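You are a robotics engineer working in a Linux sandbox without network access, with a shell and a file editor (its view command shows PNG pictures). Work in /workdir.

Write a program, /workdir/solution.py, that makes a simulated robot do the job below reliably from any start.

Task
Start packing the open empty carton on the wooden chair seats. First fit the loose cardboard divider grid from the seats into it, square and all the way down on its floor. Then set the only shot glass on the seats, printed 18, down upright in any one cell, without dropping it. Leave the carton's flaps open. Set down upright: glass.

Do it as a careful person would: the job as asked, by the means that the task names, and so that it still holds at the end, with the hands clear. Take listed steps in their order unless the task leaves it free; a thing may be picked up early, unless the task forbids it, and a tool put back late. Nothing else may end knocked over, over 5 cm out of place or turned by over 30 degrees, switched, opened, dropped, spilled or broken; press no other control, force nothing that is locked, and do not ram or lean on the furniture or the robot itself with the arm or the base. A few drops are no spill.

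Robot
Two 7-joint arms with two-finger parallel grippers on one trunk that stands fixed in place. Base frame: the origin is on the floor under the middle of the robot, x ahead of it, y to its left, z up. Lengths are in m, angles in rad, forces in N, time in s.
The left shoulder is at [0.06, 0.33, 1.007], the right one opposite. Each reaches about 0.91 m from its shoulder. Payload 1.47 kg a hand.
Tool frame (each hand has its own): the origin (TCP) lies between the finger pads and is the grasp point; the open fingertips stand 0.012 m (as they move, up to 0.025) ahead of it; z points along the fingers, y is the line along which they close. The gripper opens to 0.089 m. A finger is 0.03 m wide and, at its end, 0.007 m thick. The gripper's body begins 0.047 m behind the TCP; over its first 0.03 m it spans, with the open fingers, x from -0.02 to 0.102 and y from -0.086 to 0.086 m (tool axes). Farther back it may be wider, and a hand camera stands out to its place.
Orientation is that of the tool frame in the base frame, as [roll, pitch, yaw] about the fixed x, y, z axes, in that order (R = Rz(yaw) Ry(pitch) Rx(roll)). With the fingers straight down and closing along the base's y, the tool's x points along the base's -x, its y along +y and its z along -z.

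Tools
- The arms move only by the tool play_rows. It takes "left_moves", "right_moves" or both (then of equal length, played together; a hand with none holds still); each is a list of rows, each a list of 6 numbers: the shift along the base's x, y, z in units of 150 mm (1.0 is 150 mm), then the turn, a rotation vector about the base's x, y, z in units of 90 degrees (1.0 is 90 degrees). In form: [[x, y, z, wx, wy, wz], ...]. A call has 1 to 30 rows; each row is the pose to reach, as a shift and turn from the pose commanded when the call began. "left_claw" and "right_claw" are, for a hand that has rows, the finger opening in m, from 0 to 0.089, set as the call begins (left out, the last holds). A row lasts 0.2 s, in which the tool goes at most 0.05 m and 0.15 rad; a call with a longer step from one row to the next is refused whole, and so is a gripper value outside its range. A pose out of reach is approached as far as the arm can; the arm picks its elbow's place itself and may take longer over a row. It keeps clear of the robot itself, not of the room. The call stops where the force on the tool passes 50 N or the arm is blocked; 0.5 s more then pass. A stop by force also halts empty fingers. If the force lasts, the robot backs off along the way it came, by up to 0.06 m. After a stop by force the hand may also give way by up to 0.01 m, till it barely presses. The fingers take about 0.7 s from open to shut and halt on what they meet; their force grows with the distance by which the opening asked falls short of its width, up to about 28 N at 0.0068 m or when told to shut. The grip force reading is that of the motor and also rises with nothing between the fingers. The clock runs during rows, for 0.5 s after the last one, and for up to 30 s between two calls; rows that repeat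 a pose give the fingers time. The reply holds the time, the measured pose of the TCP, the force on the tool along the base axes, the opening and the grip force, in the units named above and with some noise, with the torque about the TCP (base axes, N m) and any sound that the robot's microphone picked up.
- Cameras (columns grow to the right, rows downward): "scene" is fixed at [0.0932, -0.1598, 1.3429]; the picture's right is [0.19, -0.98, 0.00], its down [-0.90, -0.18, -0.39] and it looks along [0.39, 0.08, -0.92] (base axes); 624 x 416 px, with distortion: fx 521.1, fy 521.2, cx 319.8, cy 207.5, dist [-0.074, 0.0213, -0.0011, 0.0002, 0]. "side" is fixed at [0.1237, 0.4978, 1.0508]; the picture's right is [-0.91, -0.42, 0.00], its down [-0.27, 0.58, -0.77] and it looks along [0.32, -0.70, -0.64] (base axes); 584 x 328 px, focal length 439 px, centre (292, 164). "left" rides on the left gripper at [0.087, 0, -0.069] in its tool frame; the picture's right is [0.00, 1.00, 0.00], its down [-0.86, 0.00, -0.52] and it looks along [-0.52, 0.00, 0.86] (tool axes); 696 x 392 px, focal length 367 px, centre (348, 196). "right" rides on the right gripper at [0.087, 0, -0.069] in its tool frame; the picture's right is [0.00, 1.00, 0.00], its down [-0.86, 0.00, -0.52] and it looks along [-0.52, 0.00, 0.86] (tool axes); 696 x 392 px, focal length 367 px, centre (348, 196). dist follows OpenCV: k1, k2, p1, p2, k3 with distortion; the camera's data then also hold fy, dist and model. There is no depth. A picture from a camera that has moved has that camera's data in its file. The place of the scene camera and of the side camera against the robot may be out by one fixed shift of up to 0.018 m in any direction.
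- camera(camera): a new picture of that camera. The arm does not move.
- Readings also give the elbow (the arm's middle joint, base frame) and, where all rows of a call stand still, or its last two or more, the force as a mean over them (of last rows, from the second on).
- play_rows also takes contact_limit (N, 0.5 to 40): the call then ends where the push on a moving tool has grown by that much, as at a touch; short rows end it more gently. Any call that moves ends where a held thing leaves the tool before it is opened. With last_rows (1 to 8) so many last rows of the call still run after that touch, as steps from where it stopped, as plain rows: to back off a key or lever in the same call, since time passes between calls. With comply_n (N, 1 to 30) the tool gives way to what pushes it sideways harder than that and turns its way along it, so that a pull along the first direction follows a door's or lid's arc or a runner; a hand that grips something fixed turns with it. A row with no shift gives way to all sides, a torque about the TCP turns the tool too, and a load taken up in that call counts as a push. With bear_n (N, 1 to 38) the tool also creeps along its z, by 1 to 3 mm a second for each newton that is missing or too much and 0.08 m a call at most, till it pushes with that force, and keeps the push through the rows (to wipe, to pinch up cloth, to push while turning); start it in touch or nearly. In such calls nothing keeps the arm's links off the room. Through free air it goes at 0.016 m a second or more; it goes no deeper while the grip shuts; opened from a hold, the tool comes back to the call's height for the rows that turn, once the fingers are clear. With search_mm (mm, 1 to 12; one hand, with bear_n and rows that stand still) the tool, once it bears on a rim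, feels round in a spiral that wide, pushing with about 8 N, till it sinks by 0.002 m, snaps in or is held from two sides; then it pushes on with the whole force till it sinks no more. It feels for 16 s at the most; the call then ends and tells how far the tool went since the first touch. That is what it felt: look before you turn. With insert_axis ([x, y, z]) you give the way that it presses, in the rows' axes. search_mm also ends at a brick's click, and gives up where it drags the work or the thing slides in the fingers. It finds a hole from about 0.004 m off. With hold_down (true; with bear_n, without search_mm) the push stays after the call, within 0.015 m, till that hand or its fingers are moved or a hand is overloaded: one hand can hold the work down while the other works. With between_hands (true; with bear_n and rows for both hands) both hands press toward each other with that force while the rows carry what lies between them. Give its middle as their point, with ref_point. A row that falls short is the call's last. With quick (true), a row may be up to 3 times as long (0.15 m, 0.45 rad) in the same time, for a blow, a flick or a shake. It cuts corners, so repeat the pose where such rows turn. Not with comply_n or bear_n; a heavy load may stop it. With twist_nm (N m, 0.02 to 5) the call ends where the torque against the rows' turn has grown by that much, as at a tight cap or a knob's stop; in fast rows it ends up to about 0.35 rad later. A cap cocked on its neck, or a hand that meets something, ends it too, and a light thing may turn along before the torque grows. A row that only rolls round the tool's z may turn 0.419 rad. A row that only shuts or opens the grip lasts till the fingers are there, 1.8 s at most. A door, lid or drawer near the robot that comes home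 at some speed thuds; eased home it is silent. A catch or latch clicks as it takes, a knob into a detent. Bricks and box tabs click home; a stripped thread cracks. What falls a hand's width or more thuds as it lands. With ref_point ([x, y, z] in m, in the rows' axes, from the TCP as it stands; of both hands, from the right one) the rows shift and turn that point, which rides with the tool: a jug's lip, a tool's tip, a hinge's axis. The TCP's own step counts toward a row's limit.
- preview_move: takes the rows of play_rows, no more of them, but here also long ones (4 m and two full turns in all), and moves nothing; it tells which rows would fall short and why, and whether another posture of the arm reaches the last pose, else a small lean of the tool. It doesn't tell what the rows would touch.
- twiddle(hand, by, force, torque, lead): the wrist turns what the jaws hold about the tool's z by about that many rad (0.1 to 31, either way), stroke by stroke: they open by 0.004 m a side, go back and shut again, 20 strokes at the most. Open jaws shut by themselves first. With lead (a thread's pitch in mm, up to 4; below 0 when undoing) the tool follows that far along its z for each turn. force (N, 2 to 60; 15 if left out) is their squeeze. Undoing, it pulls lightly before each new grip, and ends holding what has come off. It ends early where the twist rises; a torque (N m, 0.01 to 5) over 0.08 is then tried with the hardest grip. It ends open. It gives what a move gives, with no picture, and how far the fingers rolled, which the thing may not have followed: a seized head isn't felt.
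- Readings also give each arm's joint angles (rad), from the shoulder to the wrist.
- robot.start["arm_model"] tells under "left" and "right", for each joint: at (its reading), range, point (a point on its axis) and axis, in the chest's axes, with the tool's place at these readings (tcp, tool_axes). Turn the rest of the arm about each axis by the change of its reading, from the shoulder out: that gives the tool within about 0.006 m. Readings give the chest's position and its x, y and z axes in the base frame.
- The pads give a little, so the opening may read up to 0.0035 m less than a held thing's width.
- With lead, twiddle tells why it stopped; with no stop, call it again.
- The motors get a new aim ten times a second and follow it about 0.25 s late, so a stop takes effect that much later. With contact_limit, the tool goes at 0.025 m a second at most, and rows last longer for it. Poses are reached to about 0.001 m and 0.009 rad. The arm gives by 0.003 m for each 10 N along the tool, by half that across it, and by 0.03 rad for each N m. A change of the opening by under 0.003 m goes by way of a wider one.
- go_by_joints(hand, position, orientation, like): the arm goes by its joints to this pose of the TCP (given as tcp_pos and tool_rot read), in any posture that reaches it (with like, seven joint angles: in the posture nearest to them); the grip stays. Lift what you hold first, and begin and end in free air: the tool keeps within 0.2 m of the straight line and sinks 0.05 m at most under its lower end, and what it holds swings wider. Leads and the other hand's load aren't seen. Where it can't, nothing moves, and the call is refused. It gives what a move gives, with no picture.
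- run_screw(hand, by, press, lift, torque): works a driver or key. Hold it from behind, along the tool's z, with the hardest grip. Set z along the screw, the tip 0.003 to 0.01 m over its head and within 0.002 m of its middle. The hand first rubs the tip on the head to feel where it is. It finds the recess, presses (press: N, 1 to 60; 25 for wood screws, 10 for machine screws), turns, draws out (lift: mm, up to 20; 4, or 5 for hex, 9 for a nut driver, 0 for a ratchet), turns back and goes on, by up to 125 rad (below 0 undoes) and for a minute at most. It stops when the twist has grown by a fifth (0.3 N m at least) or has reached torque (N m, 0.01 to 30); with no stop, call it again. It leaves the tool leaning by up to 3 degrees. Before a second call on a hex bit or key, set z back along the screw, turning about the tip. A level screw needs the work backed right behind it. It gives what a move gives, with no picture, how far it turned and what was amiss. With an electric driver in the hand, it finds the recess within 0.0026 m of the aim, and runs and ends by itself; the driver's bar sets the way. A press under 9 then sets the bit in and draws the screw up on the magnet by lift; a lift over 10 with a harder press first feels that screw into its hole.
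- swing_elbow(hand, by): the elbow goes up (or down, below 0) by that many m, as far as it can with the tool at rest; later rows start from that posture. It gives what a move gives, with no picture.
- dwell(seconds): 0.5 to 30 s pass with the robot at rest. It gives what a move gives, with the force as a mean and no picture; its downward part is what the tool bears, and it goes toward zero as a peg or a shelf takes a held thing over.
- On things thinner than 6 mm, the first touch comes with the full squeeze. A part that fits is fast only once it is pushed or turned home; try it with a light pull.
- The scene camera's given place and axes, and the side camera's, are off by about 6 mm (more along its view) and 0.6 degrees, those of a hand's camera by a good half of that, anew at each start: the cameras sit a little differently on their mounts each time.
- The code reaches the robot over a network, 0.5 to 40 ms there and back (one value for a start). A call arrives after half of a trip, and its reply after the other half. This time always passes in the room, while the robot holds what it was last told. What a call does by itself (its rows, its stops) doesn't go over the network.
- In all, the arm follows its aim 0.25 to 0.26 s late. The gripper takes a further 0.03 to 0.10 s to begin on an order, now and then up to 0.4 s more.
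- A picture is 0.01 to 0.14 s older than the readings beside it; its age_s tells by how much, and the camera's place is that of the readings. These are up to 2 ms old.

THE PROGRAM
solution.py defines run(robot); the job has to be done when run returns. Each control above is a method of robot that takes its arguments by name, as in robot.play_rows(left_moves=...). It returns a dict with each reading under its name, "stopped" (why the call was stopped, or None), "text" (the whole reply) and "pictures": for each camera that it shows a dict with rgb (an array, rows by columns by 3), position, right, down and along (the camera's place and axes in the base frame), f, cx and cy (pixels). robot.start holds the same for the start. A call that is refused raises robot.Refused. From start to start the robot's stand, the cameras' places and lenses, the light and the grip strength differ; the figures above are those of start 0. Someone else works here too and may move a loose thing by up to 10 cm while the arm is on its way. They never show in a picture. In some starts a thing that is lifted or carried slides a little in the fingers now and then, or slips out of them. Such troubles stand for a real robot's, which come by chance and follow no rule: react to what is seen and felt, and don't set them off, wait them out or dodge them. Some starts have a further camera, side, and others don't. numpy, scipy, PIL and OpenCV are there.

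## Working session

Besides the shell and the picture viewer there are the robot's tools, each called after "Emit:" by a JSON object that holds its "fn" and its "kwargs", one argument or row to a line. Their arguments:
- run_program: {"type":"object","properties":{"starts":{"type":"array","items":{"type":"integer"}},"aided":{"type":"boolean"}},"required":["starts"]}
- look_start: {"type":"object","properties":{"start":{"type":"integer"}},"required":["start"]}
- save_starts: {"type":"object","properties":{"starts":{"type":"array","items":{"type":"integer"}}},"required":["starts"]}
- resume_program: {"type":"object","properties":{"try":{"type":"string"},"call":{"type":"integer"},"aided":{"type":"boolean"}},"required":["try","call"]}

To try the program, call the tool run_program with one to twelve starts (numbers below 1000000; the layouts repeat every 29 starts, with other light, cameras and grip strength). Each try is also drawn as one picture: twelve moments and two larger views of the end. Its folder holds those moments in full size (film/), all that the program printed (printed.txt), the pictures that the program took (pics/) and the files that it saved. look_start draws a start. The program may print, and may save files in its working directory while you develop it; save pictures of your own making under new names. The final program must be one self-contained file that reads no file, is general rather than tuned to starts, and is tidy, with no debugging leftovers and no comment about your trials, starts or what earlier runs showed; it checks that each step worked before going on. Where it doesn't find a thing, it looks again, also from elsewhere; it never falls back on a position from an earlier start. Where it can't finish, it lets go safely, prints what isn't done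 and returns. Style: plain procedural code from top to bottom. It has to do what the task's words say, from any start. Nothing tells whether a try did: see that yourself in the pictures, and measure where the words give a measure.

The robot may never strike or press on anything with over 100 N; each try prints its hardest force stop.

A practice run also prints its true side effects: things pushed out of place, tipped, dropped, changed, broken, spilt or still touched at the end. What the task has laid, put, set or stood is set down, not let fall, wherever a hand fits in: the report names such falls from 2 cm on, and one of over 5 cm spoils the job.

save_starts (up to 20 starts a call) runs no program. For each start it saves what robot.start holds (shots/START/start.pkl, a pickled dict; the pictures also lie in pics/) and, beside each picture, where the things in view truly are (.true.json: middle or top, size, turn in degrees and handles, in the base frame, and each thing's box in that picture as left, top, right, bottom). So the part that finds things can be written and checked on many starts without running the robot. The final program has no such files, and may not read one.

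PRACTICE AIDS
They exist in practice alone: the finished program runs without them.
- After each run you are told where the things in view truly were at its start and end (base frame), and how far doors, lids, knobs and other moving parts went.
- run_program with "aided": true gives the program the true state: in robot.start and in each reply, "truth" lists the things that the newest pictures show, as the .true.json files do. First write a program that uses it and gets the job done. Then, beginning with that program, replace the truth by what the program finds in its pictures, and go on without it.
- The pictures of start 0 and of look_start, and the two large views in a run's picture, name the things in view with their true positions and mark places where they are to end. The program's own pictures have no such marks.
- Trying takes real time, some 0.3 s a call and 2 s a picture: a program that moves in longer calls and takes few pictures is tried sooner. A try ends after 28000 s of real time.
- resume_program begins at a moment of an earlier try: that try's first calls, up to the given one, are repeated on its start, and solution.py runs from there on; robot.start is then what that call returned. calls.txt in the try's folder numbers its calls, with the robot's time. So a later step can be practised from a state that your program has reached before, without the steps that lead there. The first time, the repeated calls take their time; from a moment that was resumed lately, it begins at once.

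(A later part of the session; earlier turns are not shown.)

```bash
cd /workdir && ls runs && ls runs/009_start3 && cat short.sh build.sh dev/wrap.py
```

```text
003_start0
004_start0
005_start0
006_start0
007_start1
007_start2
007_start3
007_start4
007_start5
007_start6
008_start10
008_start11
008_start12
008_start13
008_start14
008_start15
008_start16
008_start7
008_start8
008_start9
009_start3
calls.txt
film
film.png
log.pkl
pics
printed.txt
solution.py
trace.txt
#!/bin/bash
sed 's/rot_err \[[^]]*\]//; s/  */ /g; s/right //' "$1" | cut -c1-${2:-200}
#!/bin/bash
# dev build: program + harness (+ optional fault file); "final" = program alone
cd /workdir
if [ "$1" = final ]; then cp dev/sol.py solution.py; else cat dev/sol.py dev/wrap.py $1 > solution.py; fi
python3 -c "import ast;ast.parse(open('solution.py').read())" && wc -l solution.py


# ======================= dev harness =======================
import pickle as _pk, time as _tm
_run = run
_T = open('trace.txt', 'w'); _PICS = []; _TR = {}; _W = {}
FAULT = None
def _log(*a): print(*a, file=_T, flush=True)
def _f(v, k=1e3, n=1): return np.round(np.array(v, float) * k, n).tolist()
class _Proxy:
    def __init__(s, r): s.r = r; s.start = r.start; s.Refused = r.Refused; s.last = r.start
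    def _truth(s, r):
        for x in r.get('truth') or []:
            if x['name'] in ('divider', 'glass', 'carton', 'ring light') and x['centre'][1] < 0.4:
                v = (x['centre'], x['yaw'], x['tilt'])
                if _TR.get(x['name']) != v: _log('    TRUTH', x['name'], v)
                _TR[x['name']] = v
    def camera(s, camera):
        r = s.r.camera(camera=camera); s._truth(r)
        _PICS.append(dict(cam=camera, pic=dict(r['pictures'][camera]), state={k: v for k, v in s.last.items() if k not in ('pictures', 'arm_model')}, truth=dict(_TR),
                          world={k: (dict(v) if isinstance(v, dict) else v) for k, v in _W.get('w', {}).items() if k not in ('robot', 'reading')}, tag=_W.get('tag')))
        _log('  pic', len(_PICS) - 1, camera, _W.get('tag')); return r
    def _did(s, r, what):
        s.last = r
        _log(f"t={r['time']:.1f}", what, 'at', _f(r['right_tcp_pos']), 'F', r['right_force'], 'M', r['right_moment'], 'w', r['right_width'], 'q', np.round(r['right_joint angles'], 2).tolist(), (r['stopped'] or '')[:150])
        for l in r['text'].split('\n'):
            if 'sound' in l or 'heard' in l: _log('   ', l); print(r['time'], l[:100])
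        s._truth(r); return r
    def play_rows(s, **k):
        if FAULT: FAULT(s, k)
        return s._did(s.r.play_rows(**k), str({a: b for a, b in k.items() if 'moves' not in a}))
    def go_by_joints(s, **k): return s._did(s.r.go_by_joints(**k), 'joints')
def _hook(name, show=None):
    f = globals()[name]
    def g(world, *a, **k):
        _W['w'] = world; old = _W.get('tag'); _W['tag'] = name; t = _tm.process_time()
        try: r = f(world, *a, **k)
        finally: _W['tag'] = old
        _log('>>', name, f'cpu {_tm.process_time()-t:.1f}', show(world, a, r) if show else ''); return r
    globals()[name] = g
def _st(s): return None if s is None else _f(s[:6])
_hook('calibrate', lambda w, a, r: (_st(w['carton']), _f(w['mount']['right'])))
_hook('survey', lambda w, a, r: {k: _st(w[k]) for k in ('carton', 'lamp', 'divider', 'glass')})
_hook('plan', lambda w, a, r: [_st(state_of(p)) for p in (r[0], r[3])])
_hook('watch_carton', lambda w, a, r: (_f(r), _st(w['carton'])))
_hook('see_hold', lambda w, a, r: ('hold', _st(state_of(np.linalg.inv(fingers_down(0, 0, 0, 0)) .dot(np.eye(4)) @ w['hold'])), 'world', _st(state_of(tool_pose(w) @ w['hold']))))
for _n in ('lower_divider', 'lower_glass'): _hook(_n, lambda w, a, r: r)
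for _n in ('pick_up', 'clear_hand'): _hook(_n)
_support = support
_confirm = confirm
def confirm(views, kind, state, spread, *a):
    r = _confirm(views, kind, state, spread, *a)
    s = r if r is not None else fit(views, kind, state, spread)[0]
    _log('   confirm', kind, r is not None, _st(s), np.round(support(views, kind, s), 2).tolist()); return r
def run(robot):
    try: _run(_Proxy(robot))
    finally: _pk.dump(_PICS, open('log.pkl', 'wb'))
```

```bash
cd /workdir && sed -n 1,430p dev/sol.py
```

```text
"""Fits the divider grid into the open carton, then stands the shot glass in one of its cells.

The right hand does the work and finds the things by fitting their outlines to its pictures.
The left hand's camera watches the carton while the right one is covered by its load.
A pose is a 4 x 4 matrix. A thing's state is x, y, z of the middle of its foot, its roll,
pitch and yaw and, for the carton, the rise of each flap. Lengths are in m, angles in rad.
"""
import cv2
import numpy as np
from scipy.spatial.distance import cdist
from scipy.spatial.transform import Rotation

# The things.
GRID_HALF = (0.108, 0.0805)
GRID_HEIGHT = 0.056
PITCH = 0.055
STRIP = 0.002
BOARD = 0.003
RIM = 0.069
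# Each flap: outward direction, its hinge's distance and height, its length, its half width at hinge and tip.
FLAPS = [((0, -1), 0.0835, 0.0712, 0.100, 0.1113, 0.1113), ((0, 1), 0.0835, 0.0714, 0.0653, 0.1113, 0.1113),
         ((-1, 0), 0.111, 0.0702, 0.038, 0.080, 0.0743), ((1, 0), 0.111, 0.0702, 0.038, 0.080, 0.0743)]
OPEN_RISES = np.radians([20, 20, 68, 68])
GLASS_HEIGHT = 0.062
GLASS_RADIUS = 0.0252
GLASS_WALL = 0.0016
LAMP_RADIUS = 0.085
LAMP_POLE = 0.051

# The gripper: the end of an open finger's pad, and boxes (low and high corner) round its body, in tool axes.
PAD_END = (0.0138, 0.0447, 0.011)
BODY = [[(-0.02, -0.086, -0.077), (0.102, 0.086, -0.047)], [(-0.04, -0.065, -0.16), (0.04, 0.065, -0.077)],
        [(0.04, -0.02, -0.11), (0.11, 0.02, -0.077)]]
# For each thing to pack: the opening round it, how deep the fingertips take it, and the width they then read.
OPENING = {"divider": 0.025, "glass": 0.07}
BITE = {"divider": 0.019, "glass": 0.008}
HELD_WIDTH = {"divider": (0.001, 0.006), "glass": (0.044, 0.055)}

# Places to look from (x, y, z, yaw). The last one is home, where the arm takes this posture.
LOOKOUTS = [(0.34, 0.05, 0.68, 0), (0.34, -0.09, 0.72, 0), (0.34, -0.22, 0.70, 0)]
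OTHER_LOOKOUTS = [(0.36, 0.12, 0.70, -0.8), (0.34, -0.05, 0.64, -1.2), (0.33, -0.20, 0.63, -0.7)]
HOME_POSTURE = [0.2, 0.25, 0.0, 2.8, -0.3, 0.1, -2.7]
WATCH_POST = (0.38, 0.30, 0.88, 0)

# The search for things: its area and mesh, the heights a seat may have, and the yaws (from, to, step) to try.
AREA = np.array([[0.2, -0.6], [0.8, 0.48]])
MESH = 0.003
BORDER = 80
SEAT_HEIGHTS = np.arange(0.33, 0.5, 0.025)
YAWS = {"carton": (-180, 180, 5), "divider": (-90, 90, 3), "glass": (0, 1, 1), "lamp": (0, 1, 1)}
# How freely a fit may change each number of a state, or of a camera's mount.
SLIDING = np.array([0.01, 0.01, 0, 0, 0, 0.05])
LOOSE = np.array([0.01, 0.01, 0.01, 0.05, 0.05, 0.05])
MOUNT_SPREAD = np.array([0.004, 0.004, 0.004, 0.006, 0.006, 0.006])

ROUNDS = 8
UP = np.array([0.0, 0.0, 1.0])


# ---------------------------------------------------------------- Geometry

def turn(vector):
    return cv2.Rodrigues(np.asarray(vector, float))[0]


def turn_between(start, end):
    return Rotation.from_matrix(end[:3, :3] @ start[:3, :3].T).as_rotvec()


def pose_of(state):
    pose = np.eye(4)
    pose[:3, :3], pose[:3, 3] = Rotation.from_euler("xyz", state[3:6]).as_matrix(), state[:3]
    return pose


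def state_of(pose):
    return np.r_[pose[:3, 3], Rotation.from_matrix(pose[:3, :3]).as_euler("xyz")]


def shift(x, y, z):
    return pose_of([x, y, z, 0, 0, 0])


def at_height(pose, height):
    return shift(0, 0, height - pose[2, 3]) @ pose


def fingers_down(x, y, z, yaw, lean=0.0):
    return pose_of([x, y, z, np.pi, lean, np.pi + yaw])


def place(pose, points):
    return points @ pose[:3, :3].T + pose[:3, 3]


def tilt_of(state):
    return np.arccos(np.clip(pose_of(state)[2, 2], -1, 1))


def finger_reach(opening):
    """How far the fingertips stand ahead of the TCP."""
    return np.interp(opening, [0.02, 0.04, 0.05, 0.06, 0.07, 0.089], [0.025, 0.024, 0.0227, 0.021, 0.0185, 0.012])


def line(start, end, count):
    """Points along a line, each followed by the line's direction."""
    start, end = np.array(start, float), np.array(end, float)
    share = (np.arange(count)[:, None] + 0.5) / count
    return np.c_[start + share * (end - start), np.tile((end - start) / np.linalg.norm(end - start), (count, 1))]


def circle(radius, height, count):
    """Points round a level circle, each followed by the circle's direction."""
    angle = np.arange(count) * 2 * np.pi / count
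    cos, sin, zero = np.cos(angle), np.sin(angle), np.zeros(count)
    return np.c_[radius * cos, radius * sin, zero + height, -sin, cos, zero]


def strips():
    """The two ends of the foot of each strip of the divider."""
    x, y = GRID_HALF
    return np.array([[(-x, k * PITCH, 0), (x, k * PITCH, 0)] for k in (-0.5, 0.5)]
                    + [[(k * PITCH, -y, 0), (k * PITCH, y, 0)] for k in (-1, 0, 1)])


def flap_corners(carton):
    """The corners of each flap in the carton's axes: at the hinge, at the tip, at the tip, at the hinge."""
    flaps = []
    for ((x, y), distance, height, length, root, end), rise in zip(FLAPS, carton[6:]):
        out, along = np.array([x, y, 0.0]), np.array([-y, x, 0.0])
        hinge = out * distance + UP * height
        tip = hinge + length * (out * np.cos(rise) + UP * np.sin(rise))
        flaps.append([hinge - root * along, tip - end * along, tip + end * along, hinge + root * along])
    return np.array(flaps)


def outline(kind, state, eye):
    """Points and directions of a thing's sharp edges as seen from eye, and the edges' width.

    The width is above 0 for a bright line, below 0 for a dark line and 0 for a step in colour.
    """
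    pose, width = pose_of(state), 0.0
    eye = (eye - state[:3]) @ pose[:3, :3]
    if kind == "divider":
        parts = [line(start, end, round(np.linalg.norm(end - start) / 0.0054)) for start, end in strips() + GRID_HEIGHT * UP]
        width = STRIP
    elif kind == "glass":
        parts, width = [circle(GLASS_RADIUS - GLASS_WALL / 2, GLASS_HEIGHT, 60)], -GLASS_WALL
    elif kind == "lamp":
        parts = [circle(LAMP_RADIUS, 0.0, 80)]
        parts[0][parts[0][:, :2] @ eye[:2] < LAMP_RADIUS ** 2, 2] = 0.013
    elif kind == "pole":
        aside = 0.008 * np.cross(eye, UP) / np.linalg.norm(eye[:2])
        parts = [line([LAMP_POLE, 0, 0.04] + side, [LAMP_POLE, 0, 0.2] + side, 30) for side in (aside, -aside)]
    elif kind == "fingers":
        x, y, z = PAD_END
        parts = [line([-0.010, side * y, z], [0.008, side * y, z], 5) for side in (-1, 1)]
        parts += [line([x, side * (y + 0.003), z], [x, side * (y + 0.006), z], 3) for side in (-1, 1)]
    else:
        parts = []
        for corners, flap in zip(flap_corners(state), FLAPS):
            across = np.cross(corners[1] - corners[0], corners[2] - corners[1])
            across /= np.linalg.norm(across)
            for start, end, count in zip(corners, corners[1:], (int(flap[3] / 0.004), 30, int(flap[3] / 0.004))):
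                # Of the board's two faces, the one that makes the silhouette counts.
                sight = eye - (start + end) / 2
                face = np.sign(sight @ across) * np.sign(sight @ np.cross(across, end - start)) * across * BOARD / 2
                parts.append(line(start + face, end + face, count))
    edges = np.vstack(parts)
    return place(pose, edges[:, :3]), edges[:, 3:] @ pose[:3, :3].T, width


# ---------------------------------------------------------------- Seeing

def project(view, mount, points):
    """The pixels of points; mount is the camera's shift and turn against its given place."""
    local = ((points - view["eye"]) @ view["axes"] - mount[:3]) @ turn(mount[3:])
    return view["centre"] + view["f"] * local[:, :2] / np.maximum(local[:, 2:], 1e-3)


def hidden_by(view, shapes):
    """The view less what these convex shapes cover."""
    free = np.full_like(view["free"], 255)
    for corners in shapes:
        cv2.fillConvexPoly(free, cv2.convexHull(project(view, view["mount"], corners).astype(np.int32)), 0)
    return dict(view, free=view["free"] & cv2.erode(free, np.ones((11, 11), np.uint8), borderValue=0))


def past_flaps(views, carton):
    return [hidden_by(view, place(pose_of(carton), flap_corners(carton))) for view in views]


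def sample(image, pixels):
    return cv2.remap(image, pixels.astype(np.float32), None, cv2.INTER_LINEAR)


def find_edges(view, mount, kind, state, reach):
    """Looks across the outline for the edge at each of its points, up to reach pixels away."""
    points, directions, width = outline(kind, state, view["eye"])
    pixels = project(view, mount, points)
    tangent = project(view, mount, points + 1e-3 * directions) - pixels
    tangent /= np.linalg.norm(tangent, axis=1, keepdims=True) + 1e-9
    normal = tangent[:, ::-1] * [1, -1]
    steps = np.arange(-reach, reach, 0.25)

    def slope(offsets):
        centres = pixels[:, None] + normal[:, None] * offsets[..., None]
        ahead, behind = (np.mean([sample(view["image"], centres + (side * normal + k * tangent)[:, None])
                                  for k in range(-3, 4)], axis=0) for side in (0.8, -0.8))
        return (ahead - behind) / (ahead + behind + 40)

    if width:
        sideways = np.cross(directions, pose_of(state)[:3, 2]) * width / 2
        half = np.abs(np.sum((project(view, mount, points + sideways) - pixels) * normal, axis=1))
        half = np.clip(half, 0.8, 8)[:, None]
        rising = np.sign(width) * slope(steps - half).mean(axis=2)
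        falling = -np.sign(width) * slope(steps + half).mean(axis=2)
        response = (rising + falling) / 2 + np.minimum(rising, falling)
    else:
        response = np.sqrt(np.mean(slope(steps[None]) ** 2, axis=2))
    inner, steps = response[:, 1:-1], steps[1:-1]
    merit = inner * ((inner >= response[:, :-2]) & (inner > response[:, 2:])) * (1 - 0.5 * (steps / reach) ** 2)
    offset = steps[merit.argmax(axis=1)]
    seen = (sample(view["free"], pixels[None])[0] > 250) | (kind == "fingers")
    found = seen & (merit.max(axis=1) > 0.02)
    return {"view": view, "kind": kind, "seen": seen, "found": found, "offset": offset[found],
            "normal": normal[found], "pixels": (pixels + normal * offset[:, None])[found]}


def misses(edges, mount, state):
    """How many pixels the outline lies beside the edges that were found for it."""
    points = outline(edges["kind"], state, edges["view"]["eye"])[0][edges["found"]]
    return np.sum((project(edges["view"], mount, points) - edges["pixels"]) * edges["normal"], axis=1)


def solve(residuals, values, prior, spread, tolerance):
    """A step of least squares that hardly heeds misses over tolerance and keeps near prior by spread."""
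    free = np.flatnonzero(spread)
    units = np.eye(len(values))[free]
    miss = residuals(values)
    slopes = np.array([residuals(values + 1e-5 * unit) - miss for unit in units]) / 1e-5
    step = np.zeros(len(free))
    for _ in range(12):
        weighted = slopes / (1 + ((miss + step @ slopes) / tolerance) ** 2)
        step = -np.linalg.solve(weighted @ slopes.T + np.diag(spread[free] ** -2.0),
                                weighted @ miss + (values - prior)[free] / spread[free] ** 2)
    return values + step @ units


def fit(views, kind, state, spread, calibrate=False):
    """Fits a thing's state to its edges in the views of one camera; returns it with the camera's mount.

    To calibrate, the mount is fitted too, with the help of the open fingers' own edges.
    """
    values = prior = np.r_[views[0]["mount"], state]
    spread = np.r_[MOUNT_SPREAD * calibrate, spread, np.zeros(len(state) - len(spread))]
    distance = min(np.linalg.norm(state[:3] + GRID_HEIGHT * UP - view["eye"]) for view in views)
    widest = (0.012 if calibrate else 0.008) * views[0]["f"] / max(distance, 0.12)
    for reach in np.geomspace(widest, 2.5, 8 if calibrate else 4):
        thing = [find_edges(view, values[:6], kind, values[6:], reach) for view in views]
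        fingers = [find_edges(view, values[:6], "fingers", view["hand"], 2 * reach)
                   for view in views if calibrate and reach < widest / 2]
        values = solve(lambda v: np.concatenate([misses(edges, v[:6], v[6:]) for edges in thing]
                                                + [misses(edges, v[:6], edges["view"]["hand"]) for edges in fingers]),
                       values, prior, spread, reach / 5)
    return values[6:], values[:6]


def support(views, kind, state, slack=2.0):
    """The share of the outline in view that lies on edges, and a score that also grows with their number."""
    edges = [find_edges(view, view["mount"], kind, state, slack + 1.5) for view in views]
    hits = sum(np.sum(np.abs(each["offset"]) <= slack) for each in edges)
    seen = sum(each["seen"].sum() for each in edges)
    return hits / max(seen, 45), hits - seen / 2


def best_fit(views, kind, guesses, spread, share=0.7):
    """The best supported fit from these guesses, or None if too little of it lies on edges."""
    state = max((fit(views, kind, guess, spread)[0] for guess in guesses), key=lambda state: support(views, kind, state)[1])
    return state if support(views, kind, state)[0] >= share else None


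def confirm(views, kind, state, spread, share=0.75):
    """The thing's state if it is still about there, else None."""
    state = best_fit(views, kind, [state], spread, share)
    if state is not None and kind == "divider":
        # A grid also matches fairly well one cell off.
        others = [pose_of(state) @ shift(x * PITCH, y * PITCH, 0) for x in (-1, 0, 1) for y in (-1, 0, 1) if x or y]
        if max(support(views, kind, state_of(other))[1] for other in others) >= support(views, kind, state)[1]:
            return None
    return state


def edge_maps(view, height, width):
    """The picture laid on a level plane, as votes for an edge of this width in each of eight directions."""
    plane = np.array([[MESH / 4, 0, AREA[0, 0]], [0, MESH / 4, AREA[0, 1]], [0, 0, height]])
    lens = np.array([[view["f"], 0, view["centre"][0]], [0, view["f"], view["centre"][1]], [0, 0, 1]])
    mapping = lens @ view["axes"].T @ (plane - np.outer(view["eye"], UP))
    size = tuple(4 * np.round((AREA[1] - AREA[0]) / MESH).astype(int))
    light = np.log(view["image"] + 20)
    shade = light.mean(axis=2) if width else light[..., 0] - light[..., 2]
    flat, free = (cv2.warpPerspective(image, mapping, size, flags=cv2.WARP_INVERSE_MAP | cv2.INTER_LINEAR)
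                  for image in (shade, view["free"]))
    flat = cv2.GaussianBlur(flat, (0, 0), 1.2)
    free = cv2.erode(free, np.ones((9, 9), np.uint8))[::4, ::4] > 250
    gx, gy, gxx, gxy, gyy = (cv2.Sobel(flat, -1, dx, dy) for dx, dy in ((1, 0), (0, 1), (2, 0), (1, 1), (0, 2)))
    maps = []
    for angle in np.arange(8) * np.pi / 8:
        cos, sin = np.float32([np.cos(angle), np.sin(angle)])
        if width:
            across = sin * sin * gxx - 2 * sin * cos * gxy + cos * cos * gyy
            response = ((-across if width > 0 else across) - np.abs(gxx + gyy - across)) / 0.1
        else:
            response = (np.abs(cos * gy - sin * gx) - 2 * np.abs(cos * gx + sin * gy)) / 0.3
        response = cv2.dilate(np.clip(response, 0, 1), np.ones((7, 7), np.uint8))[::4, ::4] * free
        maps.append(np.pad((response - cv2.blur(response, (11, 11)) - 0.05) * free, BORDER))
    return maps


def search(view, kind, heights):
    """The likeliest states of a thing that stands level at one of these heights."""
    maps, peaks = {}, []
    rest = OPEN_RISES if kind == "carton" else []
    for height in heights:
        for yaw in np.radians(np.arange(*YAWS[kind])):
            points, directions, width = outline(kind, np.r_[0, 0, height, 0, 0, yaw, rest], UP)
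            votes = 0
            for point, direction in zip(points[::2], directions[::2]):
                level = round(point[2] / 0.005)
                if level not in maps:
                    maps[level] = edge_maps(view, level * 0.005, width)
                chart = maps[level][round(np.arctan2(direction[1], direction[0]) * 8 / np.pi) % 8]
                column, row = np.round(point[:2] / MESH).astype(int)
                votes += chart[BORDER + row:row - BORDER, BORDER + column:column - BORDER]
            for _ in range(4):
                row, column = np.unravel_index(votes.argmax(), votes.shape)
                peaks.append((votes[row, column], np.r_[AREA[0] + MESH * np.array([column, row]), height, 0, 0, yaw, rest]))
                votes[max(row - 4, 0):row + 5, max(column - 4, 0):column + 5] = 0
    states = []
    for _, state in sorted(peaks, key=lambda peak: -peak[0]):
        if len(states) < 4 and all(np.linalg.norm(state[:3] - other[:3]) > 0.015 for other in states):
            states.append(state)
    return states


# ---------------------------------------------------------------- Moving and looking

def check(condition, complaint):
    if not condition:
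        raise RuntimeError(complaint)


def tool_pose(world, hand="right"):
    return pose_of(np.r_[world["reading"][hand + "_tcp_pos"], world["reading"][hand + "_tool_rot"]])


def move(world, goal, step=0.035, hand="right", pause=1, **options):
    """Moves a hand straight to a pose by so many m a row; tells whether it got there."""
    here = tool_pose(world, hand)
    way, spin = goal[:3, 3] - here[:3, 3], turn_between(here, goal)
    count = int(min(max(np.linalg.norm(way) / step, np.linalg.norm(spin) / min(4 * step + 0.01, 0.12)) + 1, 30 - pause))
    shares = np.r_[np.arange(1, count + 1) / count, np.ones(pause)]
    rows = np.outer(shares, np.r_[way / 0.15, spin / (np.pi / 2)]).tolist()
    world["reading"] = world["robot"].play_rows(**{hand + "_moves": rows}, **options)
    return not world["reading"]["stopped"] and np.linalg.norm(tool_pose(world, hand)[:3, 3] - goal[:3, 3]) < 0.008


def travel(world, goal, step=0.035, **options):
    """A move that has to arrive."""
    check(move(world, goal, step, **options), f"the hand didn't get through: {world['reading']['stopped'] or 'out of reach'}")


def set_opening(world, opening):
    move(world, tool_pose(world), pause=4, right_claw=opening)


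def holding(world):
    low, high = HELD_WIDTH.get(world["load"], (0, 0))
    return low < world["reading"]["right_width"] < high


def look(world, hand="right"):
    """A picture of a hand's camera with its data, and a mask of what the fingers leave free."""
    picture = world["robot"].camera(camera=hand)["pictures"][hand]
    tool, opening = tool_pose(world, hand), world["reading"][hand + "_width"]
    view = {"image": np.asarray(picture["rgb"], np.float32), "eye": np.array(picture["position"]),
            "axes": np.array([picture["right"], picture["down"], picture["along"]]).T, "f": picture["f"],
            "centre": np.array([picture["cx"], picture["cy"]]), "mount": world["mount"][hand], "hand": state_of(tool),
            "free": np.full(np.shape(picture["rgb"])[:2], 255, np.uint8)}
    tip = finger_reach(opening)
    finger = np.array([[x, opening / 2 + y, z] for x in (-0.015, 0.015)
                       for y, z in ((0, tip), (0.008, tip), (0.022, -0.035), (0, -0.035))])
    return hidden_by(view, [place(tool, finger * [1, side, 1]) for side in (-1, 1)])


def look_from(world, lookouts):
    views = []
    for lookout in lookouts:
        travel(world, fingers_down(*lookout), right_claw=0.089)
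        views.append(look(world))
    return views


def go_home(world):
    """Takes the right arm to its home posture, in which the bulge of its wrist points away from the room's side."""
    home = fingers_down(*LOOKOUTS[-1])
    travel(world, home)
    position, orientation = np.split(state_of(home), 2)
    world["reading"] = world["robot"].go_by_joints(hand="right", position=position.tolist(),
                                                   orientation=orientation.tolist(), like=HOME_POSTURE)
    check(not world["reading"]["stopped"], "the arm didn't get into its home posture")


# ---------------------------------------------------------------- Finding the things

def calibrate(world):
    """Draws the hands back, then finds the carton, the seats' height and how the right camera sits on its mount."""
    travel(world, fingers_down(*WATCH_POST), hand="left", left_claw=0.089)
    here = tool_pose(world)
    travel(world, shift(min(LOOKOUTS[-1][0] - here[0, 3], 0), 0, 0) @ here)
    go_home(world)
    for lookouts in (LOOKOUTS[::-1], OTHER_LOOKOUTS[::-1]):
        views = look_from(world, lookouts)
        guesses = search(views[-1], "carton", SEAT_HEIGHTS)
        guesses = [fit(views[-1:], "carton", guess, LOOSE * [1, 1, 2, 0, 0, 1])[0] for guess in guesses]
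        carton = max(guesses, key=lambda state: support(views[-1:], "carton", state)[1])
        if support(views[-1:], "carton", carton, 3.0)[0] > 0.6:
            break
    else:
        check(False, "the carton wasn't found")
```

```bash
cd /workdir && sed -n 430,900p dev/sol.py
```

```text
        check(False, "the carton wasn't found")
    x, y, z = carton[:3]
    views += look_from(world, [(x - 0.03, y + 0.03, z + 0.24, -0.8, -0.2), (x + 0.02, y + 0.02, z + 0.22, -2.35, -0.1),
                               (x, y, z + 0.24, -1.57, -0.25)])
    carton, mount = fit(views, "carton", carton, np.r_[LOOSE * [1, 1, 1, 0, 0, 1], [0.1] * 4], calibrate=True)
    check(all(support([dict(view, mount=mount)], "carton", carton)[0] > 0.7 for view in views[2:]),
          "the pictures of the carton don't agree")
    world["mount"]["right"], world["carton"] = mount, carton


def locate(world, views, kind):
    """A thing's state in these views, or None: first where it was last, then anywhere on the seats or the carton."""
    seat = world["carton"][2]
    spread = {"carton": np.r_[SLIDING, [0.05] * 4], "lamp": SLIDING * [1, 1, 0, 0, 0, 0]}.get(kind, LOOSE)
    if kind != "carton":
        views = past_flaps(views, world["carton"])
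    state = confirm(views, kind, world[kind], spread) if kind in world else None
    for heights in ([seat], seat + np.arange(0.012, 0.1, 0.012)):
        if state is None and (len(heights) == 1 or kind in BITE):
            guesses = [guess for view in views for guess in search(view, kind, heights)]
            guesses.sort(key=lambda guess: -support(views, kind, guess, 5.0)[1])
            state = best_fit(views, kind, guesses[:5], spread, 0.6)
    return state


def survey(world):
    """Finds every thing afresh, from other places too if need be, and ends at home."""
    x, y, z = world["carton"][:3]
    views = look_from(world, [(x, y - 0.01, z + 0.22, -1.57, -0.1)] + LOOKOUTS)
    for kind in ("carton", "lamp", "divider", "glass"):
        state = locate(world, views, kind)
        if state is None:
            views = look_from(world, OTHER_LOOKOUTS + LOOKOUTS[-1:])
            state = locate(world, views, kind)
        check(state is not None, f"the {kind} wasn't found" + (" standing upright" if kind == "glass" else ""))
        world[kind] = state
    lamps = [np.r_[world["lamp"][:5], yaw] for yaw in np.radians(np.arange(-180, 180, 4))]
    world["lamp"] = max(lamps, key=lambda lamp: support(views, "pole", lamp)[1])
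    go_home(world)
    world["mount"]["left"] = fit([look(world, "left")], "carton", world["carton"], [], calibrate=True)[1]


def watch_carton(world):
    """Checks the carton's place from the left hand, past the right arm; tells how far it has moved."""
    views, before = [look(world, "left")], world["carton"]
    carton = confirm(views, "carton", before, SLIDING, 0.45)
    if carton is None:
        guesses = [np.r_[guess[:6], before[6:]] for guess in search(views[0], "carton", before[2:3])]
        carton = best_fit(views, "carton", guesses, SLIDING, 0.45)
    check(carton is not None, "the carton can't be made out")
    moved = np.linalg.norm(carton[:2] - before[:2]) + 0.1 * abs(carton[5] - before[5])
    if moved > 0.0015:
        world["carton"] = carton
    return moved


def see_hold(world):
    """Measures the load's pose in tool axes, as it may have slid or swivelled between the fingers."""
    kind, tool = world["load"], tool_pose(world)
    check(holding(world), f"the {kind} has slipped out of the fingers")
    views = [look(world)]
    state = confirm(views, kind, state_of(tool @ world["hold"]), LOOSE)
    if state is None:
        slides = [pose_of([x, 0, z, 0, swivel, 0]) for x in (0, -0.008, 0.008) for z in (0, 0.008) for swivel in (0, -0.15, 0.15)]
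        state = best_fit(views, kind, [state_of(tool @ slide @ world["hold"]) for slide in slides], LOOSE)
    check(state is not None, f"the {kind} can't be made out in the fingers")
    world["hold"] = np.linalg.inv(tool) @ pose_of(state)
    return views


def divider_is_in(world):
    """Whether the divider stands square on the carton's floor."""
    within = state_of(np.linalg.inv(pose_of(world["carton"])) @ pose_of(world["divider"]))
    return (np.abs(within[:3] - BOARD * UP).max() < 0.003 and tilt_of(within) < 0.025 and abs(np.sin(within[5])) < 0.035)


def glass_is_in(world):
    """Whether the glass stands upright on the carton's floor, within the divider."""
    rim = place(np.linalg.inv(pose_of(world["divider"])) @ pose_of(world["glass"]), GLASS_HEIGHT * UP)
    return np.all(np.abs(rim[:2]) < GRID_HALF) and abs(rim[2] - GLASS_HEIGHT) < 0.004 and tilt_of(world["glass"]) < 0.1


# ---------------------------------------------------------------- Planning a way

def arm_at(world, angles):
    """The right arm's joint points and axes, and its tool's pose, at these joint angles."""
    model, chest = world["robot"].start["arm_model"]["right"], np.eye(4)
    chest[:3, :3], chest[:3, 3] = np.transpose(world["reading"]["chest axes"]), world["reading"]["chest position"]
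    points, axes = [], []
    for point, axis, angle in zip(np.array(model["point"]), np.array(model["axis"]), angles - model["at"]):
        points.append(place(chest, point))
        axes.append(chest[:3, :3] @ axis)
        joint = np.eye(4)
        joint[:3, :3] = turn(axis * angle)
        joint[:3, 3] = point - joint[:3, :3] @ point
        chest = chest @ joint
    tool = np.eye(4)
    tool[:3, :3], tool[:3, 3] = np.transpose(model["tool_axes"]), model["tcp"]
    return np.array(points), np.array(axes), chest @ tool


def arm_balls(points, axes, tool):
    """Centres and radii of balls that enclose the wrist and the forearm."""
    wrist, flange, bulge = points[5], points[6], -axes[5]
    forearm = axes[4] * np.sign(axes[4] @ (points[3] - wrist))
    balls = [(wrist + side * bulge + up * forearm, radius) for side, up, radius in (
        (0, 0, 0.05), (0.05, 0, 0.055), (0.055, 0.05, 0.055), (0.035, 0.1, 0.05), (0, 0.15, 0.05), (0, 0.2, 0.052), (0, 0.26, 0.055))]
    balls += [(flange + along * tool[:3, 2], 0.048) for along in (-0.09, -0.045, 0, 0.05)]
    return np.array([ball[0] for ball in balls]), np.array([ball[1] for ball in balls])


def obstacles(world, kind):
    """What is in the way of fetching this thing: rows of x, y, z, radius and the gap wanted."""
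    lamp, carton = pose_of(world["lamp"]), pose_of(world["carton"])
    ring = circle(0.112, 0, 32)[:, :2] @ [[0.26, 0.97, 0], [-0.686, 0.182, 0.7]] + [-0.026, 0.0285, 0.431]
    pole = line([LAMP_POLE, 0, 0.02], [LAMP_POLE, 0, 0.35], 16)
    holder = line([LAMP_POLE, 0, 0.305], [0.012, 0.19, 0.305], 10)
    shares = np.linspace(0, 1, 16)[:, None]
    flaps = [a + shares * (b - a) for c in flap_corners(world["carton"])
             for a, b in zip(c[0] + shares[::3] * (c[1] - c[0]), c[3] + shares[::3] * (c[2] - c[3]))]
    # The room beyond the lamp, at the side of the seats, is not known, so it counts as a wall.
    side = min(lamp[1, 3] - LAMP_RADIUS - 0.015, world[kind][1] - 0.055)
    wall = [(x, side - 0.1, z) for x in np.arange(0.2, 0.7, 0.04) for z in np.arange(0.45, 1.05, 0.04)]
    if kind == "divider":
        other = (place(pose_of(world["glass"]), line([0, 0, 0], [0, 0, 0.045], 3)[:, :3]), 0.03, 0.01)
    else:
        other = (outline("divider", world["divider"], UP)[0][::3], STRIP, 0.01)
    groups = [(place(lamp, ring), 0.02, 0.03), (place(lamp, pole[:, :3]), 0.014, 0.03), (place(lamp, holder[:, :3]), 0.022, 0.03),
              (place(lamp, circle(LAMP_RADIUS - 0.01, 0.01, 40)[:, :3]), 0.011, 0.005),
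              (place(carton, np.vstack(flaps)), BOARD / 2, 0.002), (np.array(wall), 0.1, 0.015), other]
    return np.vstack([np.c_[points, np.tile([radius, gap], (len(points), 1))] for points, radius, gap in groups])


def box_distances(pose, boxes, points):
    """How far each point is from the nearest of the boxes, which are given in the axes of pose."""
    local, boxes = ((points - pose[:3, 3]) @ pose[:3, :3])[:, None], np.array(boxes)
    return np.linalg.norm(np.maximum(np.maximum(boxes[:, 0] - local, local - boxes[:, 1]), 0), axis=2).min(axis=1)


def follow(world, goals):
    """Yields the goal's number, the tool's pose and the joint angles all along straight moves to these goals."""
    angles, here = np.array(world["reading"]["right_joint angles"]), tool_pose(world)
    for leg, goal in enumerate(goals):
        way, spin = goal[:3, 3] - here[:3, 3], turn_between(here, goal)
        count = int(max(np.linalg.norm(way) / 0.02, np.linalg.norm(spin) / 0.15)) + 1
        for share in np.arange(1, count + 1) / count:
            pose = shift(*way * share) @ here
            pose[:3, :3] = turn(spin * share) @ here[:3, :3]
            points, axes, tool = arm_at(world, angles)
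            jacobian = np.c_[np.cross(axes, tool[:3, 3] - points), axes].T
            angles = angles + np.linalg.pinv(jacobian, 1e-3) @ np.r_[pose[:3, 3] - tool[:3, 3], turn_between(tool, pose)]
            yield leg, pose, angles
        here = goal


def crowding(world, kind, things, pose, angles, hold=None):
    """How badly the arm and its load cut into the gaps wanted; infinite if the arm touches or nears a joint's end."""
    half = OPENING[kind] / 2 + 0.008
    hand = BODY + [[(-0.015, -half, -0.047), (0.015, half, finger_reach(OPENING[kind]))]]
    centres, radii = arm_balls(*arm_at(world, angles))
    distances = [np.minimum((cdist(things[:, :3], centres) - radii).min(axis=1), box_distances(pose, hand, things[:, :3]))]
    if hold is not None:
        load = (strips() + [[-0.007, -0.007, 0], [0.007, 0.007, GRID_HEIGHT]] if kind == "divider"
                else [[(-0.026, -0.026, 0), (0.026, 0.026, GLASS_HEIGHT)]])
        distances.append(box_distances(pose @ hold, load, things[:, :3]))
    cuts = np.max(1 - (np.array(distances) - things[:, 3]) / things[:, 4], axis=1, initial=0)
    low, high = np.transpose(world["robot"].start["arm_model"]["right"]["range"])
    return np.sum(cuts ** 2) if cuts[0] < 1 and np.all((low + 0.1 < angles) & (angles < high - 0.1)) else np.inf


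def grips(kind, state):
    """Tool poses for taking a thing, each with a measure of its drawbacks.

    Closing along the base's x keeps the wrist's last joint near the middle of its range.
    """
    if kind == "divider":
        top = GRID_HEIGHT - BITE[kind] + finger_reach(0)
        spots = [(x * PITCH, y * PITCH, yaw) for x in (-1, 0, 1) for y in (-1, 0, 1) for yaw in (-np.pi / 2, np.pi / 2)]
        spots += [(x * PITCH, y * PITCH, yaw) for x in (-1.5, -0.5, 0.5, 1.5) for y in (-0.5, 0.5) for yaw in (0, np.pi)]
        options = [(6 * np.hypot(x, y), pose_of(state) @ fingers_down(x, y, top, yaw)) for x, y, yaw in spots]
    else:
        x, y, z = place(pose_of(state), GLASS_HEIGHT * UP) - BITE[kind] * UP
        options = [(3 * abs(lean), fingers_down(x, y, z, yaw, lean) @ shift(0, 0, -finger_reach(2 * GLASS_RADIUS)))
                   for yaw in np.radians(np.arange(-180, 1, 30)) for lean in (0, -0.12, 0.12, -0.24, 0.24)]
    handy = fingers_down(0, 0, 0, -np.pi / 2)
    return [(drawback + 0.3 * np.linalg.norm(turn_between(handy, grip)), grip) for drawback, grip in options]


def carrying_height(world):
    """The height at which a load's foot passes well over the flaps."""
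    return world["carton"][2] + flap_corners(world["carton"])[..., 2].max() + 0.025


def plan(world, kind):
    """The roomiest way to a thing and back: a high and a low pose at a free spot, one just over the grip, the grip."""
    things, state = obstacles(world, kind), world[kind]
    rise = max(carrying_height(world) - state[2], 0.05)
    options = [(drawback + 5 * crowding(world, kind, things, *list(follow(world, [grip]))[-1][1:]), grip)
               for drawback, grip in grips(kind, state)]
    asides = sorted(((x, y) for x in (0, -0.03, -0.06, -0.1) for y in (0.12, 0.08, 0.04, 0, -0.012, -0.03, -0.06, -0.1)),
                    key=lambda aside: np.hypot(*aside))
    least, best = np.inf, None
    for drawback, grip in sorted(options, key=lambda option: option[0])[:6]:
        hold, over = np.linalg.inv(grip) @ pose_of(state), shift(0, 0, BITE[kind] + 0.022) @ grip
        above_carton = shift(*world["carton"][:2] - state[:2], rise) @ grip
        for aside in asides:
            high, low = shift(*aside, rise) @ grip, shift(*aside, 0) @ over
            cost = drawback + 2 * np.hypot(*aside)
            for leg, pose, angles in follow(world, [high, low, over, shift(0, 0, 0.008) @ grip, low, high, above_carton]):
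                cost += crowding(world, kind, things, pose, angles, hold if leg > 3 else None)
                if cost >= least:
                    break
            else:
                least, best = cost, (high, low, over, grip)
    check(best is not None, f"there is no clear way to the {kind}")
    return best


# ---------------------------------------------------------------- The job

def move_load(world, pose, step, **options):
    """Moves the hand so that the load comes to this pose; tells whether it got there."""
    arrived = move(world, pose @ np.linalg.inv(world["hold"]), step, **options)
    check(holding(world), f"the {world['load']} has slipped out of the fingers")
    return arrived


def level_load(world, x, y, z):
    """The pose of the load standing level at this place, with the heading that it has."""
    return pose_of([x, y, z, 0, 0, state_of(tool_pose(world) @ world["hold"])[5]])


def pick_up(world, kind):
    """Takes a thing, after seeing from close by that it is still there, and lifts it at a free spot."""
    high, low, over, grip = plan(world, kind)
    travel(world, high, right_claw=OPENING[kind])
    world["way out"] = [high]
    travel(world, low)
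    world["way out"] = [low, high]
    travel(world, over, 0.025)
    planned = world[kind]
    state = confirm(past_flaps([look(world)], world["carton"]), kind, planned, SLIDING)
    check(state is not None and np.linalg.norm(state[:3] - planned[:3]) < 0.005, f"the {kind} is no longer where it was")
    if kind == "glass":
        state[5] = planned[5]
    grip = pose_of(state) @ np.linalg.inv(pose_of(planned)) @ grip
    check(move(world, grip, 0.004, contact_limit=2.5), f"the fingers met something on their way down to the {kind}")
    latest = confirm(past_flaps([look(world)], world["carton"]), kind, state, SLIDING)
    check(latest is not None and np.linalg.norm(latest[:3] - state[:3]) < 0.003, f"the {kind} has moved under the hand")
    move(world, grip, pause=4, right_claw=0.0)
    world["load"], world["hold"] = kind, np.linalg.inv(tool_pose(world)) @ pose_of(latest)
    check(holding(world), f"the fingers didn't get hold of the {kind}")
    see_hold(world)
    travel(world, shift(0, 0, 0.008) @ grip, 0.004, contact_limit=5)
    travel(world, low, 0.005, contact_limit=3)
    world["way out"] = [high]
    travel(world, high, 0.02)
    world["way out"], world["free spot"] = [], high


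def carry_to_carton(world, target):
    """Brings the load, level, over the pose that target gives; follows the carton if that has been moved."""
    see_hold(world)
    for _ in range(4):
        pose = at_height(target(world), carrying_height(world))
        lean = np.arccos(-(pose @ np.linalg.inv(world["hold"]))[2, 2])
        check(lean < 0.35, f"the {world['load']} has swivelled too far in the fingers")
        here = (tool_pose(world) @ world["hold"])[:3, 3]
        if abs(here[2] - pose[2, 3]) > 0.008 or tilt_of(state_of(tool_pose(world) @ world["hold"])) > 0.05:
            check(move_load(world, level_load(world, here[0], here[1], pose[2, 3]), 0.015), "the load can't be raised")
        check(move_load(world, pose, 0.025), "the way to the carton is blocked")
        world["way out"] = [tool_pose(world)]
        if watch_carton(world) < 0.01:
            return
    check(False, "the carton doesn't stay in its place")


def carton_floor(world):
    """The pose of the divider on the carton's floor, by whichever of its two headings is nearer to the present one."""
    heading = state_of(tool_pose(world) @ world["hold"])[5] if world["load"] == "divider" else world["divider"][5]
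    x, y, z, _, _, yaw = world["carton"][:6]
    return pose_of([x, y, z + BOARD, 0, 0, yaw + np.pi * round((heading - yaw) / np.pi)])


def let_go(world):
    """Opens the fingers a little round a load that stands, and lifts them off it."""
    kind, world["load"] = world["load"], None
    world[kind] = state_of(tool_pose(world) @ world["hold"])
    set_opening(world, OPENING[kind] - 0.006)
    travel(world, shift(0, 0, BITE[kind] + 0.015) @ tool_pose(world), 0.005)


def lower_divider(world):
    """Lowers the divider into the carton; tells whether it has come down on the floor.

    It has only a millimetre of play. So it goes in with one corner low, is drawn against the
    two walls at that corner, and is levelled as it sinks, which lets the other sides in.
    """
    floor = carton_floor(world)
    rim = at_height(floor, world["carton"][2] + RIM)
    dip = np.eye(4)
    dip[:3, :3] = turn(floor[:3, :3].T @ pose_of(world["carton"])[:3, :3] @ [-0.136, 0.09, 0])
    toward = pose_of(world["carton"])[:3, :3]

    def pose(x, y, z, tilt):
        return shift(*toward @ [x, y, z]) @ rim @ (dip if tilt else np.eye(4))

    check(move_load(world, pose(-0.002, -0.003, 0.03, True), 0.01), "the way down to the carton is blocked")
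    see_hold(world)
    for goal, step in ((pose(-0.002, -0.003, 0.001, True), 0.004), (pose(0.003, 0.003, 0, True), 0.002),
                       (pose(0.0045, 0.005, -0.008, False), 0.002)):
        if not move_load(world, goal, step, contact_limit=2.5):
            return False
    for limit in (2.5, 5):
        move_load(world, pose(0.0035, 0.004, BOARD - RIM - 0.006, False), 0.003, contact_limit=limit)
        gap = (tool_pose(world) @ world["hold"])[2, 3] - floor[2, 3]
        if not 0.002 < gap < 0.03:
            break
    see_hold(world)
    state = state_of(tool_pose(world) @ world["hold"])
    return abs(state[2] - floor[2, 3]) < 0.003 and tilt_of(state) < 0.04


def middle_cell(world):
    """The pose of the glass in the nearer of the divider's two middle cells."""
    cells = place(carton_floor(world), np.array([[-PITCH / 2, 0, 0], [PITCH / 2, 0, 0]]))
    return level_load(world, *cells[cells[:, 0].argmin()])


def lower_glass(world):
    """Lowers the glass into its cell; tells whether it has come down on the floor."""
    cell = middle_cell(world)
    grid = state_of(carton_floor(world))
    within = np.linalg.inv(pose_of(grid)) @ cell
    for height in (GRID_HEIGHT + 0.015, 0.03):
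        if not move_load(world, shift(0, 0, height) @ cell, 0.005, contact_limit=2.5):
            return False
        grid = confirm(see_hold(world), "divider", grid, SLIDING, 0.6)
        check(grid is not None, "the divider can't be made out under the glass")
        cell = pose_of(grid) @ within
    move_load(world, shift(0, 0, -0.005) @ cell, 0.002, contact_limit=2)
    see_hold(world)
    state = state_of(tool_pose(world) @ world["hold"])
    return state[2] - cell[2, 3] < 0.008 and tilt_of(state) < 0.12


def pack(world, kind, target, lower):
    """Picks a thing up and stands it in the carton; where it catches, lifts it and aims again."""
    pick_up(world, kind)
    for _ in range(3):
        carry_to_carton(world, target)
        if lower(world):
            let_go(world)
            return
        withdraw(world)
    check(False, f"the {kind} doesn't go in")


def withdraw(world):
    """Goes straight up, then back to free air by the way that the hand came."""
    if world["way out"]:
        here = tool_pose(world)
        move(world, at_height(here, max(here[2, 3], world["way out"][0][2, 3])), 0.01)
    while world["way out"]:
        move(world, world["way out"].pop(0), 0.025)


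def clear_hand(world):
    """Sets down what the hand still holds, back on the seats, and leaves the hand in free air."""
    if holding(world):
        if world["free spot"] is not None:
            withdraw(world)
            move(world, world["free spot"], 0.025)
            world["way out"] = [world["free spot"]]
        x, y = (tool_pose(world) @ world["hold"])[:2, 3]
        pose = level_load(world, x, y, world["carton"][2] - 0.005)
        move(world, pose @ np.linalg.inv(world["hold"]), 0.004, contact_limit=2.5)
        let_go(world)
    elif world["load"]:
        set_opening(world, OPENING[world["load"]])
    world["load"] = world["free spot"] = None
    withdraw(world)


def run(robot):
    world = {"robot": robot, "reading": robot.start, "mount": {"left": np.zeros(6), "right": np.zeros(6)},
             "load": None, "way out": [], "free spot": None}
    left_to_do = "the divider and the glass are not in the carton"
    for _ in range(ROUNDS):
        try:
            if "carton" not in world:
                calibrate(world)
            survey(world)
            if not divider_is_in(world):
                pack(world, "divider", carton_floor, lower_divider)
            elif not glass_is_in(world):
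                left_to_do = "the glass is not standing in a cell"
                pack(world, "glass", middle_cell, lower_glass)
            else:
                print("Done: the divider is on the carton's floor and the glass stands in a cell.")
                return
        except (RuntimeError, robot.Refused) as trouble:
            print(f"Trouble: {trouble}.")
        clear_hand(world)
    print(f"Not done: {left_to_do}.")
```

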